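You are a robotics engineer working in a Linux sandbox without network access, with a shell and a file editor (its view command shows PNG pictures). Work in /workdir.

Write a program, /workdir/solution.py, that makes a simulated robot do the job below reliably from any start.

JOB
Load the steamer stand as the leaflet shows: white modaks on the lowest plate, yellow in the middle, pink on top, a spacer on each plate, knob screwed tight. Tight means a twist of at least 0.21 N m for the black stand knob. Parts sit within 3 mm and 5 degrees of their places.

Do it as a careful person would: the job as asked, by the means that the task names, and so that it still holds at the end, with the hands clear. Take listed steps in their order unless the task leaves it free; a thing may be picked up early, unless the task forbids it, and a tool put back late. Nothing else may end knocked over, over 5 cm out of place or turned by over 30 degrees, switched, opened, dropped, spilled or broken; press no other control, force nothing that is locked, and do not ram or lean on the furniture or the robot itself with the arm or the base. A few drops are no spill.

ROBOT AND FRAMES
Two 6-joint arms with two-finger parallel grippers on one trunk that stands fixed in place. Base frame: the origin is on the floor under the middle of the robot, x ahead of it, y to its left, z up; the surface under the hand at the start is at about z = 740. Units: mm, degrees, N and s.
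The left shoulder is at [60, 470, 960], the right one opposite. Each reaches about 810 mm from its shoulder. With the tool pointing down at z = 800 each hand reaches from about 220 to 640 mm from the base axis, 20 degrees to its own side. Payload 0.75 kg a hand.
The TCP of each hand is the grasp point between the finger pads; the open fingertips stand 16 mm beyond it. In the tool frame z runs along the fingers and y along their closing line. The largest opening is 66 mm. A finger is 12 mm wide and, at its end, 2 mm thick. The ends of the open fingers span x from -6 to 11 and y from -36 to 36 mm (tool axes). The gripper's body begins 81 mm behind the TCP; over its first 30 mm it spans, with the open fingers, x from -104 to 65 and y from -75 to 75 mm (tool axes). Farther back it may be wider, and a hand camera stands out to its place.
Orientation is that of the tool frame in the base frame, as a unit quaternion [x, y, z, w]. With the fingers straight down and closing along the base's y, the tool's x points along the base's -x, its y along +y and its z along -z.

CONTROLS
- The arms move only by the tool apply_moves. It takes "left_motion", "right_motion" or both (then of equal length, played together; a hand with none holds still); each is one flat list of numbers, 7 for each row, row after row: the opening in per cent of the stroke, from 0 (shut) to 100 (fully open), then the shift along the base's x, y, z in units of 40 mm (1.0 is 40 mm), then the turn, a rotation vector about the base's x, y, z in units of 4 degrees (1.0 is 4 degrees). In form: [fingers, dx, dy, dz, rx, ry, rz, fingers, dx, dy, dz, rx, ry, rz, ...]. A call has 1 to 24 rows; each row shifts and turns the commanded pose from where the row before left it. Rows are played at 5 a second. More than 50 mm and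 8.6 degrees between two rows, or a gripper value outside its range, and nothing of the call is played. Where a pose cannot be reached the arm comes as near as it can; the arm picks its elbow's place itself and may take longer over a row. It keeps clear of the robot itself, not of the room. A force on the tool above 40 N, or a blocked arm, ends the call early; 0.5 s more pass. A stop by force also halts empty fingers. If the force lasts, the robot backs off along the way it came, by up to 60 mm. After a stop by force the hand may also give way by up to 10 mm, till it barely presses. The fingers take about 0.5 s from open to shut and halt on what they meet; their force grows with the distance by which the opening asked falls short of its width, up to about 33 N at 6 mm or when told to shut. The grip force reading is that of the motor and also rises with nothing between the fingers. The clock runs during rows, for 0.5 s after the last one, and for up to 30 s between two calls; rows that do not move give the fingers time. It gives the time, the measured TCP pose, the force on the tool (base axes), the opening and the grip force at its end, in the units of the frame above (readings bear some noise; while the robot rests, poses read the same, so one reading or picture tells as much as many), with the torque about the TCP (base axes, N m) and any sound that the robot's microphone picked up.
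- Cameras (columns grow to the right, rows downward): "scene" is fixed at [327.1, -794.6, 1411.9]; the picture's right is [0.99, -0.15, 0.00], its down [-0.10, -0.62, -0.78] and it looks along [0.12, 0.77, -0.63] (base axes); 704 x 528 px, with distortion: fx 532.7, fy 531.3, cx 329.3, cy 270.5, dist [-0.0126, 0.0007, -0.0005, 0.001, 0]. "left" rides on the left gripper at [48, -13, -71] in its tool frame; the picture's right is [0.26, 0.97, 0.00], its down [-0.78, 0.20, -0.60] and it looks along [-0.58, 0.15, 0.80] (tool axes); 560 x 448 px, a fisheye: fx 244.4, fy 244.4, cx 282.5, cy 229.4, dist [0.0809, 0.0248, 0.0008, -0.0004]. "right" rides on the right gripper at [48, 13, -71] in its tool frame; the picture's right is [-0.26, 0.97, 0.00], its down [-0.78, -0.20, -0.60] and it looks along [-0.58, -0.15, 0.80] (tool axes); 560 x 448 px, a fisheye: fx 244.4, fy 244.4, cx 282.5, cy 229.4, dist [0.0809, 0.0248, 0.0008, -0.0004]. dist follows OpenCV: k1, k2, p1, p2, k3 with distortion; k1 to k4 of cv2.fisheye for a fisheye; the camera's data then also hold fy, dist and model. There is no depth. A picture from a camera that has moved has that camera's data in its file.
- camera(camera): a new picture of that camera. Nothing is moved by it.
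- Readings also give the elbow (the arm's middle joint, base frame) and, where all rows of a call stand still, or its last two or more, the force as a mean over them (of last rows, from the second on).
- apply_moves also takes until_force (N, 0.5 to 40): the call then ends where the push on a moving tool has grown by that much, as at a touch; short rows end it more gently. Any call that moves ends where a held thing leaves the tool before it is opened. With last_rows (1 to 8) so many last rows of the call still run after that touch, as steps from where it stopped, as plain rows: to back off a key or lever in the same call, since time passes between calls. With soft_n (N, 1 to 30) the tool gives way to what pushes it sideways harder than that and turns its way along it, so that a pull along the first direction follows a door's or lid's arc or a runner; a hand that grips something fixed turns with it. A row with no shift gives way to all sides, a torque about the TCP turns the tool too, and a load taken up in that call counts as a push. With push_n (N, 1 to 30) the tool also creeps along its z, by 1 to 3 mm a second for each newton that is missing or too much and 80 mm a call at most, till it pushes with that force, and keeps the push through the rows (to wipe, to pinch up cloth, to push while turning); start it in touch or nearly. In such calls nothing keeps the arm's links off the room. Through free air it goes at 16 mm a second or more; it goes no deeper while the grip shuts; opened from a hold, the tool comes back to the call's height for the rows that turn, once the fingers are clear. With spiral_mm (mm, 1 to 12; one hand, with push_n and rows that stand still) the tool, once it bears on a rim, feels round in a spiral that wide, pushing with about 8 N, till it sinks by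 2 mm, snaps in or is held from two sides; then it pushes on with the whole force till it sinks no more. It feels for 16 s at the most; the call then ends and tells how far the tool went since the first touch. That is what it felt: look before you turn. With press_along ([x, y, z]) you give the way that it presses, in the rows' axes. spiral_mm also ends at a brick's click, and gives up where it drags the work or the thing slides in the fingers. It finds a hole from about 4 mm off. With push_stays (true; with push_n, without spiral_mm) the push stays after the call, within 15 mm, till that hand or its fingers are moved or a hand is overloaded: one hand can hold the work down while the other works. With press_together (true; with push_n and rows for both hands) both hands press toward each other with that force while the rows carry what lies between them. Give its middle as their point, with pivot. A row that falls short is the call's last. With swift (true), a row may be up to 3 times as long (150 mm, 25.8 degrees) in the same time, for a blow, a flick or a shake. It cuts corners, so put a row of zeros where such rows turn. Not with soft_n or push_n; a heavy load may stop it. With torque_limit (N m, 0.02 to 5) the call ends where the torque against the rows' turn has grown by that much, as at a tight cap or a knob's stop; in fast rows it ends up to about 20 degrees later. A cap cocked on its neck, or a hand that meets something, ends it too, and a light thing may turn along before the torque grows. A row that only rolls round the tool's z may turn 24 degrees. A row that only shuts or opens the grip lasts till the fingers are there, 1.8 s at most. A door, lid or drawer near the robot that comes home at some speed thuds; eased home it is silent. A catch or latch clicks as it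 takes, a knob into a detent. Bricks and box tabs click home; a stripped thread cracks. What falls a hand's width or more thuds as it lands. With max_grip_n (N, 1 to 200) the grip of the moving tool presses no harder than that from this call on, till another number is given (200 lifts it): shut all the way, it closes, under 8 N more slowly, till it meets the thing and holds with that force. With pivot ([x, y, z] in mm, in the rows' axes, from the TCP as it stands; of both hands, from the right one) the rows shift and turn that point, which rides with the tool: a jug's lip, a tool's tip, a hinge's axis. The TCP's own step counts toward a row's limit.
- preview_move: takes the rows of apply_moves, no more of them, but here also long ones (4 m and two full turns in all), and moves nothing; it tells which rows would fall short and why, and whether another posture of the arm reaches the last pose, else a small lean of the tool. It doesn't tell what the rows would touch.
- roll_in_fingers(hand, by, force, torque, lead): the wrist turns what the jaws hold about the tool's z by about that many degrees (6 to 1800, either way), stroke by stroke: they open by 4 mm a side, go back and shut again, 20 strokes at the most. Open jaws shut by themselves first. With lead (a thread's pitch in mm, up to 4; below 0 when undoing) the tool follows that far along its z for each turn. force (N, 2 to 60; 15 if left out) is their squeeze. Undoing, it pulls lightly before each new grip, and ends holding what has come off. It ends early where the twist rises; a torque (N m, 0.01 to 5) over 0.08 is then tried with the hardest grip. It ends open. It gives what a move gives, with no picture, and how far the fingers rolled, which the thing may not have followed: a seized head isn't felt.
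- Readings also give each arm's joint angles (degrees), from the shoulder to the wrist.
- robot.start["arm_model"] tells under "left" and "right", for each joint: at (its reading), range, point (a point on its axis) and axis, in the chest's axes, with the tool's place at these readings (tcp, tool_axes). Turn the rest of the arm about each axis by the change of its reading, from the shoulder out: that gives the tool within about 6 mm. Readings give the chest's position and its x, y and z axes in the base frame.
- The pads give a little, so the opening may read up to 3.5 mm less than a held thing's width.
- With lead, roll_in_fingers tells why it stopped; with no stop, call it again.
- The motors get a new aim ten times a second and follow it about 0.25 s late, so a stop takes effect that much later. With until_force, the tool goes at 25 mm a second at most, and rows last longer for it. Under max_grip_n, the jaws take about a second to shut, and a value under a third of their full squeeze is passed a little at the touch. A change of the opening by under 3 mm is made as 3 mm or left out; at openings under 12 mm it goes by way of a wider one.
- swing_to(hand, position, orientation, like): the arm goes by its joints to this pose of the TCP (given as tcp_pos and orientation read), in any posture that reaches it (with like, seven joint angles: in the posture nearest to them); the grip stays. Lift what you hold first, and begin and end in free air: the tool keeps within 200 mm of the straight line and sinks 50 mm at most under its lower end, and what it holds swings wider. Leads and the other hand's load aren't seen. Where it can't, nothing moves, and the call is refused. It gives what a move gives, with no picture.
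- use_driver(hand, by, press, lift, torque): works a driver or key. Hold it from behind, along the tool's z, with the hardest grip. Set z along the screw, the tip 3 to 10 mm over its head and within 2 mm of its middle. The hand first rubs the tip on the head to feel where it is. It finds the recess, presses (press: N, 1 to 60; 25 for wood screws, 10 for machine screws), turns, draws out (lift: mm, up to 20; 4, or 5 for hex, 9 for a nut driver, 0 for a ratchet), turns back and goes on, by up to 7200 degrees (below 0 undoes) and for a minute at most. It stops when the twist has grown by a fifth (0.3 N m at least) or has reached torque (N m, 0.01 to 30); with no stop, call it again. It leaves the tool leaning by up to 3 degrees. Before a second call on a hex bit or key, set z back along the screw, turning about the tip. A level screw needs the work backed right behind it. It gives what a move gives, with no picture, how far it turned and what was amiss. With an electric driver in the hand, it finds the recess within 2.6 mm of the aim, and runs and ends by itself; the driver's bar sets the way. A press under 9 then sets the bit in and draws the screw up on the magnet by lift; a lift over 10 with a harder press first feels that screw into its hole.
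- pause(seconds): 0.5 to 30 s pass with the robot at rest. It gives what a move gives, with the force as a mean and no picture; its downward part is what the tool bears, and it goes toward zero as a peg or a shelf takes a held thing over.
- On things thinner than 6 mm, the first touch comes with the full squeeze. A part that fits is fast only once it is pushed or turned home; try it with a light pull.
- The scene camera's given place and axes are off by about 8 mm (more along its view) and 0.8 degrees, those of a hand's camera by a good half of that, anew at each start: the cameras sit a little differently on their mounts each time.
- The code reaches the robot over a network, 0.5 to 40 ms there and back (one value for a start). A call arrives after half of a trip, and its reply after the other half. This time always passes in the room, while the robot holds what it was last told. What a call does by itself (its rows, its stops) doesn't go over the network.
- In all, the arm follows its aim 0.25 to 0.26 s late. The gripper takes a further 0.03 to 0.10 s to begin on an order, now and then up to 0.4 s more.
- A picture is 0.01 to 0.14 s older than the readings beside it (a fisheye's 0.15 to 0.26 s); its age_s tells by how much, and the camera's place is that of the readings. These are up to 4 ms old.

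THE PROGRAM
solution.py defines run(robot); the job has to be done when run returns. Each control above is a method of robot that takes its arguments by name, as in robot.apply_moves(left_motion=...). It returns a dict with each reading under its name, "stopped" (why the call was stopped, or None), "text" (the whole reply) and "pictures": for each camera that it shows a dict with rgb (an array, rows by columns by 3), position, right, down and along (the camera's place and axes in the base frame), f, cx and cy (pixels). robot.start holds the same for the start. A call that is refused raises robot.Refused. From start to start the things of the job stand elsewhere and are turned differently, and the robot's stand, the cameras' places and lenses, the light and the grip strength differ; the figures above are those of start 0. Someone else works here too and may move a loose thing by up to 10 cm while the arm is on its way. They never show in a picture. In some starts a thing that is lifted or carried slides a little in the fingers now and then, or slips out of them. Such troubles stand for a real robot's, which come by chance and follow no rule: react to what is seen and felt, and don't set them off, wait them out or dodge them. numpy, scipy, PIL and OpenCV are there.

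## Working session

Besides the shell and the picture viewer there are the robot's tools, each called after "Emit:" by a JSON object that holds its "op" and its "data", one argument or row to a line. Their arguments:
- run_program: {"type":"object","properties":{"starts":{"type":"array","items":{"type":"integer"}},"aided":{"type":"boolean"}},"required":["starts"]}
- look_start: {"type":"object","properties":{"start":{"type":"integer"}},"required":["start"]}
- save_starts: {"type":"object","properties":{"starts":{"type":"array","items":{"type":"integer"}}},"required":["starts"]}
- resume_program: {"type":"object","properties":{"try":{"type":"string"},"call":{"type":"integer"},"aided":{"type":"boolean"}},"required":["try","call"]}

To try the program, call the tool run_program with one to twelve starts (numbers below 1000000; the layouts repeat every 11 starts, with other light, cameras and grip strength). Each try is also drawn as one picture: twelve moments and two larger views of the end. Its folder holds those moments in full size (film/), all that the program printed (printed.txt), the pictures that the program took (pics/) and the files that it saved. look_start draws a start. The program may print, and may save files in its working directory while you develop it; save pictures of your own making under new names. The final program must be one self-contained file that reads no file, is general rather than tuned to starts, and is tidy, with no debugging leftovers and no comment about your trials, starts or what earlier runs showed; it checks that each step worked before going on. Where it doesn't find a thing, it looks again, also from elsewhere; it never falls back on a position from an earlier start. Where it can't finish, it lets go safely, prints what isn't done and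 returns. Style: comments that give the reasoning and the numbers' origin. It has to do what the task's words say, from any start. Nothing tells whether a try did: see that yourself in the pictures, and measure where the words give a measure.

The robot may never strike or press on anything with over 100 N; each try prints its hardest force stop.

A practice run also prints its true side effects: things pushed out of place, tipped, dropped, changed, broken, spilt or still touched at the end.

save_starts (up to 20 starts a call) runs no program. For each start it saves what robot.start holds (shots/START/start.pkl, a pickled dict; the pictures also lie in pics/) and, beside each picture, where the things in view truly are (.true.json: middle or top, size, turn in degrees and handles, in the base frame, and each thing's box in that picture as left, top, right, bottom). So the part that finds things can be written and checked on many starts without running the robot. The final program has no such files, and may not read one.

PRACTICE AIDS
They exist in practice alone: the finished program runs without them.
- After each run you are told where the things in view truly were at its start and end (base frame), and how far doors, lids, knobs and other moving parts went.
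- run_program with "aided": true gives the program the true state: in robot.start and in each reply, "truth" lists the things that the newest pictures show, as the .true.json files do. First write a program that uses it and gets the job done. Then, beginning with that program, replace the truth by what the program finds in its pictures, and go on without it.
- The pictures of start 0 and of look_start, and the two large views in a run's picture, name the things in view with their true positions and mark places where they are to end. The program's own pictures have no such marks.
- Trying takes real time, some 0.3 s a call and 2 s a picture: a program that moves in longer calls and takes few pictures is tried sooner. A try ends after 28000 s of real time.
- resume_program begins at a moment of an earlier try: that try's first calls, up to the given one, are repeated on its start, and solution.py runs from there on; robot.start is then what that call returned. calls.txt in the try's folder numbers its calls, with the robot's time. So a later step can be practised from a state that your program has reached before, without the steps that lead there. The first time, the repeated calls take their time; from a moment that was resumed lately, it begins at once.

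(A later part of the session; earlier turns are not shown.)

View /workdir/v/m.png

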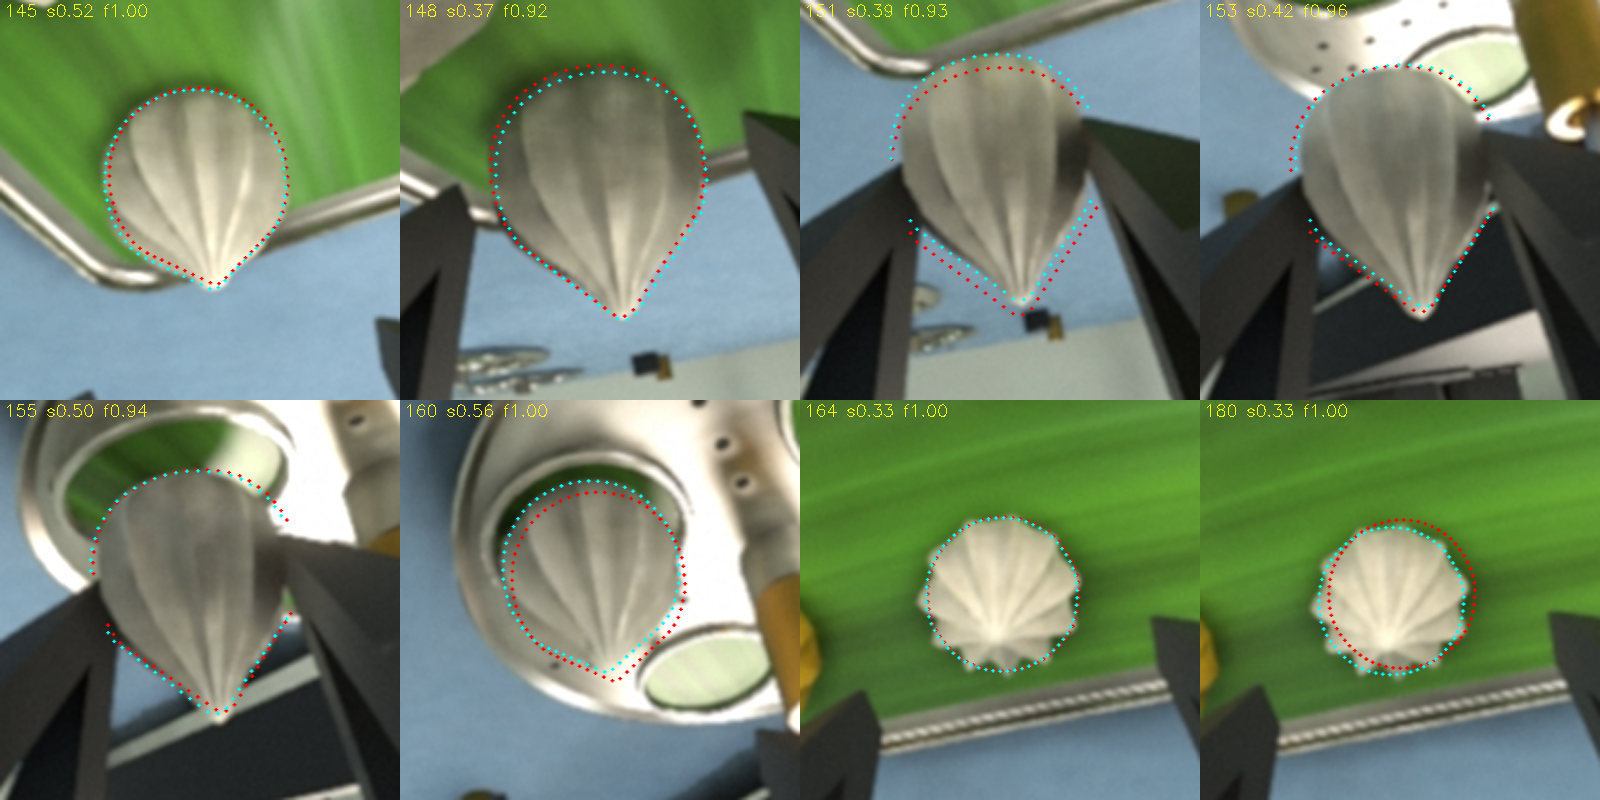

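```bash
cd /workdir; grep -n -i -B3 -A12 "trouble" runs/014_start5*/trace.txt | cut -c1-220 | head -90; grep -n -B6 -A3 -i "trouble" runs/014_start1*/trace.txt | cut -c1-220 | head -60
```

```text
20-[67 167s]    rod -2.62 at -30
21-[69 169s]    rod -0.38 at -40
22-[71 171s]    rod 0.56 at -59
23:[71 171s] TROUBLE the rod is not where it was
24-[72 171s] recover
25-[75 176s] search left
26-[85 200s] thread plate
27-[85 200s] locate_rod h-145 t52
28-[88 207s]    rod 0.04 at -67
29-[90 209s]    rod -0.03 at -48
30-[92 212s]    rod 0.49 at -29
31-[92 212s]  -> locate_rod [302.   -0.9 740. ]
32-[92 212s] take left plate [512.8 246.  740. ] h46 t52
33-[96 224s]    sight<take plate [511.9 245.7 739.8] lean 0.0 d [-0.9 -0.3 -0.2  0.  -0.   0.1] holes 18 | est-true [-0.3 -0.9 -0.2] tilt 0
34-[98 228s]    settle True 1 [ 0.2 -0.4 -0.7 -0.2  0.  -0.4]
35-[99 228s]    sight<take plate [512.3 245.4 739.9] lean 0.0 d [ 0.4 -0.3  0.1  0.   0.   0.1] holes 11 | est-true [ 0.2 -1.2 -0.1] tilt 0
--
69-[161 353s]    sight<take white modak [ 695.6 -274.   742.3] lean 0.3 d [-0.  -0.  -1.9  0.  -0.   0.7] seen 1.00 share 0.48 fill 0.99 | est-true [-5.3 -0.3 -1.7] tilt 0
70-[162 355s]    shut 33.1 4.7 q [ 21.  56.  64. -33.  26.  47.]
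71-[164 357s]    check_hold<take white modak NO FIT [ 696.5 -274.2  788. ] | est-true [-5.3 -1.5 -2. ] tilt 1
72:[164 357s] TROUBLE the white modak is not in the fingers as it should be
73-[165 357s] recover
74-[166 359s]    shut 32.5 2.9 q [ 21.  51.  65. -29.  30.  42.]
75-[171 369s]    sink 6.6: 5.4 F [-1.5, -0.4, 0.5]
76-[174 373s]    sight<set_down white modak [ 697.1 -273.8  743.5] lean 0.4 d [ 2.2  0.4  1.  -0.1 -0.4 -0.2] seen 1.00 share 0.77 fill 1.00 | est-true [-4.8 -1.1 -0.5] tilt 0
77-[174 373s] search right
78-[183 394s] fill white modak
79-[183 394s] take right white modak [ 698.3 -272.   744. ] h0 t40
80-[186 401s]    sight<take white modak [ 696.7 -273.5  744. ] lean 0.4 d [-1.5 -1.6  0.  -0.1 -0.4 -0.2] seen 1.00 share 0.77 fill 1.00 | est-true [-5.2 -0.8  0. ] tilt 0
81-[189 407s]    settle True 2 [ 0.6  0.6 -1.1  0.1 -0.6  0.3]
82-[190 407s]    sight<take white modak [ 697.1 -273.2  742.9] lean 0.4 d [ 0.4  0.3 -1.1 -0.1  0.   0.3] seen 1.00 share 0.52 fill 0.99 | est-true [-4.8 -0.5 -1.1] tilt 0
83-[192 410s]    settle True 2 [ 0.3  0.1  0.6  0.  -0.3  0.1]
84-[193 410s]    sight<take white modak [ 696.9 -273.3  742.3] lean 0.5 d [-0.2 -0.1 -0.6 -0.  -0.  -0. ] seen 1.00 share 0.55 fill 0.99 | est-true [-5.  -0.6 -1.7] tilt 0
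--
87-[199 423s]    check_hold<fill white modak [349.4  15.5 822.6] lean 2.1 d [-0.8  0.7 -0.1 -1.6 -0.8 -0.5] seen 0.78 share 0.48 fill 0.87 hold [13.5  0.2 24.7] | est-true [ 1.2 -0.6 -2.4] tilt 1
88-[199 423s]    see_plate<fill plate [302.5  -1.  768.7] lean 0.5 d [ 0.2  0.3 -1.7  0.5  0.2 -0. ] holes 15 | est-true [ 0.1  1.4 -1.3] tilt 0
89-[201 426s]    check_hold<fill white modak NO FIT [348.   16.3 777.5] | est-true [ 1.8 -0.8 -1.5] tilt 1
90:[201 426s] TROUBLE the white modak is not in the fingers as it should be
91-[202 426s] recover
92-[203 427s]    shut 31.6 4.6 q [  45.   56.   57.   43.   76. -108.]
93-[209 444s]    sink 6.5: 5.2 F [0.7, 0.2, -0.7]
94-[212 447s]    sight<set_down white modak [ 694.3 -273.4  743. ] lean 0.1 d [-1.6  0.2  0.5 -0.  -0.3 -0. ] seen 1.00 share 0.72 fill 1.00 | est-true [-4.5 -0.7 -1. ] tilt 0
95-[212 447s] search right
96-[221 468s] fill white modak
97-[221 468s] take right white modak [ 694.8 -271.3  744. ] h0 t40
98-[224 475s]    sight<take white modak [ 693.4 -272.9  744.5] lean 0.2 d [-1.4 -1.6  0.5 -0.  -0.2  0.1] seen 1.00 share 0.83 fill 1.00 | est-true [-5.4 -0.2  0.5] tilt 0
99-[228 482s]    settle True 3 [ 0.1  0.4 -1.1  0.1  0.4 -0. ]
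100-[229 482s]    sight<take white modak [ 693.6 -272.9  742.4] lean 0.3 d [ 0.1  0.  -2.1  0.1 -0.  -0.6] seen 1.00 share 0.58 fill 0.99 | est-true [-5.3 -0.1 -1.6] tilt 0
101-[230 484s]    settle True 1 [ 0.9  0.5 -0.9  0.   0.4  0. ]
102-[231 484s]    sight<take white modak [ 693.5 -273.2  741.5] lean 0.4 d [-0.  -0.3 -0.9  0.1 -0.  -0.2] seen 1.00 share 0.48 fill 0.97 | est-true [-5.3 -0.4 -2.5] tilt 0
--
118-[253 524s]    sight<take white modak [ 493.4 -176.5  743.2] lean 0.1 d [ 0.3 -0.7 -0.3  0.  -0.   0.4] seen 1.00 share 0.36 fill 1.00 | est-true [-1.6  0.  -0.8] tilt 0
119-[254 526s]    shut 33.3 5.9 q [34. 49. 70. -0. 63.  4.]
120-[256 529s]    check_hold<take white modak NO FIT [ 493.7 -175.7  788.6] | est-true [-2.3 -0.1 -0.4] tilt 0
121:[256 529s] TROUBLE the white modak is not in the fingers as it should be
122-[257 529s] recover
123-[258 530s]    shut 31.9 3.6 q [34. 44. 68. -0. 69.  4.]
124-[263 540s]    sink 5.6: 4.4 F [-4.8, -4.7, 1.0]
125-[266 545s]    sight<set_down white modak [ 492.7 -178.5  742.5] lean 0.6 d [ 0.5  0.5 -0.9 -0.  -0.   0.4] seen 1.00 share 0.42 fill 1.00 | est-true [-2.3  0.1 -1.5] tilt 0
126-[266 545s] search right
127-[275 565s] fill white modak
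128-[275 565s] take right white modak [ 491.7 -177.5  744. ] h30 t0
129-[278 571s]    sight<take white modak [ 493.3 -178.5  743.6] lean 0.1 d [ 1.6 -1.  -0.4 -0.  -0.1  0.3] seen 1.00 share 0.45 fill 1.00 | est-true [-1.7  0.1 -0.4] tilt 0
130-[282 578s]    settle True 3 [-0.3 -0.7  0.3  0.1 -0.1 -0. ]
131-[283 578s]    sight<take white modak [ 493.1 -178.7  743.5] lean 0.2 d [-0.2 -0.2 -0.1 -0.1 -0.1  1.4] seen 1.00 share 0.39 fill 0.99 | est-true [-1.9 -0.1 -0.5] tilt 0
132-[284 580s]    shut 33.9 7.7 q [33. 49. 70.  0. 63.  4.]
133-[286 582s]    check_hold<take white modak NO FIT [ 491.7 -178.6  789.2] | est-true [-3.3 -0.   0.2] tilt 0
134:[286 582s] TROUBLE the white modak is not in the fingers as it should be
135-[287 582s] recover
136-[288 584s]    shut 31.3 4.4 q [33. 44. 69.  0. 69.  4.]
137-[293 594s]    sink 4.6: 3.2 F [2.8, 0.8, -1.1]
138-[296 598s]    sight<set_down white modak [ 492.7 -178.6  743.6] lean 0.3 d [ 1.4  1.1 -0.3 -0.   0.   0.7] seen 1.00 share 0.37 fill 1.00 | est-true [-1.3 -0.  -0.4] tilt 0
139-[296 598s] search right
140-[305 618s] fill white modak
141-[305 618s] take right white modak [ 491.5 -177.7  744. ] h30 t0
142-[308 624s]    sight<take white modak [ 492.7 -178.9  743.9] lean 0.1 d [ 1.2 -1.2 -0.1 -0.1 -0.   0.3] seen 1.00 share 0.41 fill 1.00 | est-true [-1.3 -0.3 -0.1] tilt 0
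143-[310 628s]    settle True 1 [-0.   0.  -0.7  0.2  0.1 -0.3]
144-[311 628s]    sight<take white modak [ 492.2 -179.3  743. ] lean 0.2 d [-0.5 -0.4 -0.9 -0.1  0.   0.6] seen 1.00 share 0.37 fill 0.99 | est-true [-1.9 -0.7 -1. ] tilt 0
145-[312 630s]    shut 33.9 7.7 q [33. 48. 70.  0. 63.  4.]
146-[314 633s]    check_hold<take white modak NO FIT [ 493.1 -178.7  789.1] | est-true [-2.9 -1.1 -0.9] tilt 0
147:[314 633s] TROUBLE the white modak is not in the fingers as it should be
148-Traceback (most recent call last):
149-  File "solution.py", line 1572, in run
150-    try: step(); break
151-         ~~~~^^
152-  File "solution.py", line 1567, in <lambda>
153-    for kind in MODAKS: steps += [lambda: job.thread(PLATE), lambda: job.thread(SPACER), lambda: job.park(job.left)] + [lambda kind=kind: job.fill(kind)] * 4 + [lambda: job.park(job.right)]
154-                                                                                                                                          ~~~~~~~~^^^^^^
155-  File "solution.py", line 1535, in wrapped
156-    r = f(s, *a, **k)
72-[169 382s]    sink -17.5: -18.6 F [-0.5, 1.1, -2.1]
73-[170 382s]    check_hold<thread spacer [310.3  -5.9 956.2] lean 2.2 d [ 0.1 -0.2  0.  -0.9 -0.1  0.1] seen 0.84 share 0.83 fill 1.00 hold [17.2  0.1 17. ] | est-true [ 1.7 -2.6  0.2] tilt 1
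74-[174 388s]    settle True 3 [-0.  -0.3 -0.6 -0.1 -0.2 -0.1]
75-[175 390s]    sink 9.0: 4.6 F [-1.2, -0.1, -0.7]
76-[176 393s]    sink 9.0: 2.1 F [-0.8, -0.7, -0.9]
77-[177 396s]    sink -17.5: -19.5 F [2.1, -2.7, 1.0]
78:[177 396s] TROUBLE the spacer does not go on the rod
79-[178 396s] recover
80-[179 398s]    shut 20.1 24.4 q [-51.  15. 101. -60.  35.  78.]
81-[185 412s]    sink 2.4: 0.7 F [-0.8, 1.6, 2.0]
--
105-[235 509s] take right white modak [ 657.9 -311.5  744. ] h-10 t40
106-[238 515s]    sight<take white modak [ 656.8 -310.3  745.4] lean 0.3 d [-1.1  1.1  1.4 -0.2 -0.3 -0.6] seen 1.00 share 0.59 fill 0.99 | est-true [-0.5  1.3  1.4] tilt 0
107-[241 521s]    settle True 2 [-1.2 -0.  -0.6  0.3  0.2 -0. ]
108-[242 521s]    sight<take white modak [ 656.7 -310.4  745.5] lean 0.4 d [-0.  -0.   0.  -0.1 -0.1 -0.3] seen 1.00 share 0.45 fill 0.88 | est-true [-0.5  1.3  1.5] tilt 0
109-[243 523s]    shut 33.1 2.0 q [ 22.  48.  81. -54.  24.  76.]
110-[245 526s]    check_hold<take white modak NO FIT [ 656.7 -309.4  791.2] | est-true [-0.6  1.3  1.2] tilt 0
111:[245 526s] TROUBLE the white modak is not in the fingers as it should be
112-[246 526s] recover
113-[247 527s]    shut 31.9 2.6 q [ 22.  43.  81. -46.  28.  67.]
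114-[252 538s]    sink 5.8: 4.5 F [0.8, 0.9, -0.7]
--
132-[287 603s] CHECKPOINT 6
133-[287 603s] fill white modak
134-[287 603s] take right white modak [ 442.4 -314.3  744. ] h20 t0
135-[291 612s]    sight<take white modak [ 441.9 -315.7  743.7] lean 0.0 d [-0.5 -1.4 -0.3  0.  -0.  -1.1] seen 1.00 share 0.41 fill 1.00 | est-true [ 0.6  0.4 -0.3] tilt 0
136-[293 616s]    settle True 1 [ 0.2  0.3 -0.8  0.1 -0.1 -0.3]
137-[294 616s]    sight<take white modak NO FIT [ 441.9 -315.7  743.7] | est-true [ 0.6  0.4 -0.3] tilt 0
138:[294 616s] TROUBLE the white modak is not where it was
139-[295 616s] recover
140-[298 621s] search right
141-[307 641s] fill white modak
142-[307 641s] take right white modak [ 443.5 -316.7  744. ] h30 t0
143-[310 646s]    sight<take white modak [ 442.8 -315.5  743.5] lean 0.1 d [-0.7  1.1 -0.5 -0.   0.1 -1.7] seen 1.00 share 0.44 fill 1.00 | est-true [ 1.5  0.6 -0.5] tilt 0
144-[312 650s]    settle True 1 [-0.4  0.9 -0.7  0.4  0.1  0.2]
145-[313 650s]    sight<take white modak NO FIT [ 442.8 -315.5  743.5] | est-true [ 1.5  0.6 -0.5] tilt 0
146:[313 650s] TROUBLE the white modak is not where it was
147-[314 650s] recover
148-[317 655s] search right
149-[326 674s] fill white modak
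150-[326 674s] take right white modak [ 441.4 -315.2  744. ] h20 t0
151-[329 679s]    sight<take white modak [ 442.6 -315.9  743.1] lean 0.1 d [ 1.2 -0.6 -0.9  0.1  0.  -0.3] seen 1.00 share 0.42 fill 1.00 | est-true [ 1.3  0.2 -0.9] tilt 0
152-[332 685s]    settle True 2 [-1.   0.1  0.1  0.   0.6 -0.2]
153-[333 685s]    sight<take white modak NO FIT [ 442.6 -315.9  743.1] | est-true [ 1.3  0.2 -0.9] tilt 0
154:[333 685s] TROUBLE the white modak is not where it was
155-Traceback (most recent call last):
156-  File "solution.py", line 1572, in run
157-    try: step(); break
--
167-  File "solution.py", line 1535, in wrapped
168-    r = f(s, *a, **k)
169-  File "solution.py", line 1214, in take
170-    self.sight(arm, thing, 1.5)
171-    ~~~~~~~~~~^^^^^^^^^^^^^^^^^
172-  File "solution.py", line 1188, in sight
173:    raise Trouble(f'the {thing.kind.name} is not where it was')
174:<run_path>.Trouble: the white modak is not where it was
```

```bash
cd /workdir/dev; cat cam.py | head -42; cat t16.py t17.py t18.py | cut -c1-240
```

```text
import numpy as np, cv2, json
from scipy.spatial.transform import Rotation as Rot
class Cam:
    def __init__(s, pic):
        s.rgb = pic['rgb']; s.f = np.array([pic['f'], pic.get('fy', pic['f'])]); s.c = np.array([pic['cx'], pic['cy']])
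        s.k = np.array(pic['dist']); s.fish = pic['model'] == 'fisheye'
        s.R = Rot.from_matrix(np.column_stack([pic['right'], pic['down'], pic['along']])).as_matrix(); s.p = np.array(pic['position'], float)
    def pix(s, X):
        X = np.asarray(X, float)
        if s.fish:
            r = np.hypot(X[..., 0], X[..., 1]) + 1e-9; t = np.arctan2(r, X[..., 2]); t2 = t * t
            d = t * (1 + t2 * (s.k[0] + t2 * (s.k[1] + t2 * (s.k[2] + t2 * s.k[3]))))
            return X[..., :2] * (d / r)[..., None] * s.f + s.c
        x = X[..., 0] / X[..., 2]; y = X[..., 1] / X[..., 2]; r2 = x * x + y * y; k = s.k
        g = 1 + r2 * (k[0] + r2 * (k[1] + r2 * k[4]))
        return np.stack([x * g + 2 * k[2] * x * y + k[3] * (r2 + 2 * x * x), y * g + k[2] * (r2 + 2 * y * y) + 2 * k[3] * x * y], -1) * s.f + s.c
    def proj(s, X): return s.pix((np.asarray(X, float) - s.p) @ s.R)
    def ray0(s, uv):
        m = (np.asarray(uv, float) - s.c) / s.f
        if s.fish:
            d = np.linalg.norm(m, axis=-1) + 1e-12; t = d.copy()
            for _ in range(8):
                t2 = t * t; k = s.k
                t = t - (t * (1 + t2 * (k[0] + t2 * (k[1] + t2 * (k[2] + t2 * k[3])))) - d) / (1 + t2 * (3 * k[0] + t2 * (5 * k[1] + t2 * (7 * k[2] + 9 * t2 * k[3]))))
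            return np.concatenate([m * (np.sin(t) / d)[..., None], np.cos(t)[..., None]], -1)
        x = m.copy()
        for _ in range(6): x = x + m - (s.pix(np.concatenate([x, np.ones_like(x[..., :1])], -1)) - s.c) / s.f
        v = np.concatenate([x, np.ones_like(x[..., :1])], -1); return v / np.linalg.norm(v, axis=-1, keepdims=True)
    def ray(s, uv): return s.ray0(uv) @ s.R.T
    def onz(s, uv, z):
        d = s.ray(uv); return s.p + d * ((z - s.p[2]) / d[..., 2])[..., None]
def load(png):
    d = json.load(open(png[:-4] + '.json')); d['rgb'] = cv2.imread(png)[..., ::-1].copy(); return Cam(d)
def circle(r, z, c=(0, 0), n=72):
    a = np.arange(n) * 2 * np.pi / n; return np.column_stack([c[0] + r * np.cos(a), c[1] + r * np.sin(a), np.full(n, z)])
def zoom(rgb, box, k):
    x0, y0, x1, y1 = box
    return cv2.resize(np.ascontiguousarray(rgb[y0:y1, x0:x1]), None, fx=k, fy=k, interpolation=cv2.INTER_CUBIC)
def dots(im, uv, box, k, col=(255, 0, 0), r=1):
    for u, v in np.reshape(uv, (-1, 2)):
        if np.isfinite(u) and abs(u) < 5000 and abs(v) < 5000: cv2.circle(im, (int(round(((u - box[0] + .5) * k - .5) * 16)), int(round(((v - box[1] + .5) * k - .5) * 16))), int(r * 16), col, -1, cv2.LINE_AA, 4)
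def save(f, im): cv2.imwrite(f, im[..., ::-1])
import pickle, sys, base64
sys.path.insert(0,'/workdir/dev')
from lib import *
from st9 import STATE
st=pickle.loads(base64.b64decode(STATE)); b=Build.__new__(Build); b.__dict__.update(st['left']['build'])
log=[e for e in pickle.load(open('/workdir/runs/009_start0/log.pkl','rb')) if e[1]=='left']
for i,uv in ((0,(245,252)),(2,(426,38))):
    e=log[i]; v=View(e[2]['pictures']['left'],b,e[3],e[4]); print(v.on_level(np.array(uv),751))
from util import *
V=views('012_start0',0); print([v.tag for v in V])
W=lambda c: rz(.93215)@np.array(c,float)+[-1.77,-.42,0]
T={v.tag:v for v in V}
ims=[side(V[1],W([506,394,740])),side(V[0],np.array([524,335.5,740])),side(V[1],np.array([524,335.5,740]))]
ims2=[side(T['plate_seated'],W([345,-300,744])),side(T['plate_seated'],W([414,-278,744])),side(T['plate_seated'],W([483,-257,744]))]
save('/workdir/v/m.png',cv2.resize(np.vstack([np.hstack(ims),np.hstack(ims2)]),None,fx=.75,fy=.75,interpolation=cv2.INTER_AREA))
print(V[0].p,V[1].p,T['plate_seated'].p)
from util import *
V=views('012_start0',0); T={v.tag:v for v in V}
W=lambda c: rz(.93215)@np.array(c,float)+[-1.77,-.42,0]
# rod
S=[]
for v in V[2:7]+[T['plate_seated'],T['plate_off']]:
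    for low in (850,890,926):
        t=time.time(); r=sight_rod(v,np.array([350,-33,0.]),low)
        print(v.tag,low,None if r is None else (round(bearing(r[0]),1),round(r[1]-r[0]@[353.75,-29.64],2)),'%.3f'%(time.time()-t))
        if r and low==850 and v.tag=='tip': S.append(r)
A=np.array([s[0] for s in S]); b=np.array([s[1] for s in S]); c=np.linalg.lstsq(A,b,rcond=None)[0]; print(c,A@c-b)
# plate in hand
v=T['plate_above']; p,R=plate_candidates(v,W([435,147,0]),100,[740])[0]; f=fit_plate(v,p,R,spread(20,20,5,2,2,10)); print(f.pose()[0],lean(f.pose()[1]),f.holes,np.sqrt(np.diag(f.scatter())))
P=f.pose()
for tag in ('plate_at','plate_shut'):
    t=time.time(); f=fit_plate(T[tag],*P,spread(3,3,3,2,2,8),14); print(tag,f.pose()[0],rotvec(f.pose()[1]),f.holes,np.sqrt(np.diag(f.scatter())),time.time()-t)
H=f.in_tool()
for tag in ('plate_shut','plate_over','plate_aligned','plate_on','plate_seated'):
    v=T[tag]; p,R=v.build.tool(v.q); f=fit_plate(v,p+R@H[0],R@H[1],spread(3,3,3,4,4,8),14); print(tag,f.in_tool()[0],rotvec(f.in_tool()[1]@H[1].T),f.holes,f.pose()[0],lean(f.pose()[1]))
P=f.pose()
for tag in ('plate_free','plate_off'):
    f=fit_plate(T[tag],*P,spread(3,3,3,2,2,8),14); print(tag,f.pose()[0],rotvec(f.pose()[1]),f.holes)
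# masks
ims=[]
for v in (V[0],T['plate_above'],T['plate_shut']):
    uv=np.stack(np.meshgrid(np.arange(0,560,4.),np.arange(0,448,4.)),-1); m=(uv-v.centre)/v.focal; an=np.linspace(0,1.5,300); a=np.interp(norm(m),an*np.polyval([*v.dist[::-1],1],an**2),an)
    d=np.concatenate([unit(m)*np.sin(a)[...,None],np.cos(a)[...,None]],-1)@v.R.T; ok=v.shows(v.p+300*d); im=v.rgb.astype(np.uint8)
    for u,w in uv[~ok].astype(int): im[w,u]=(255,0,0)
    ims.append(im)
save('/workdir/v/m.png',np.hstack(ims))
```

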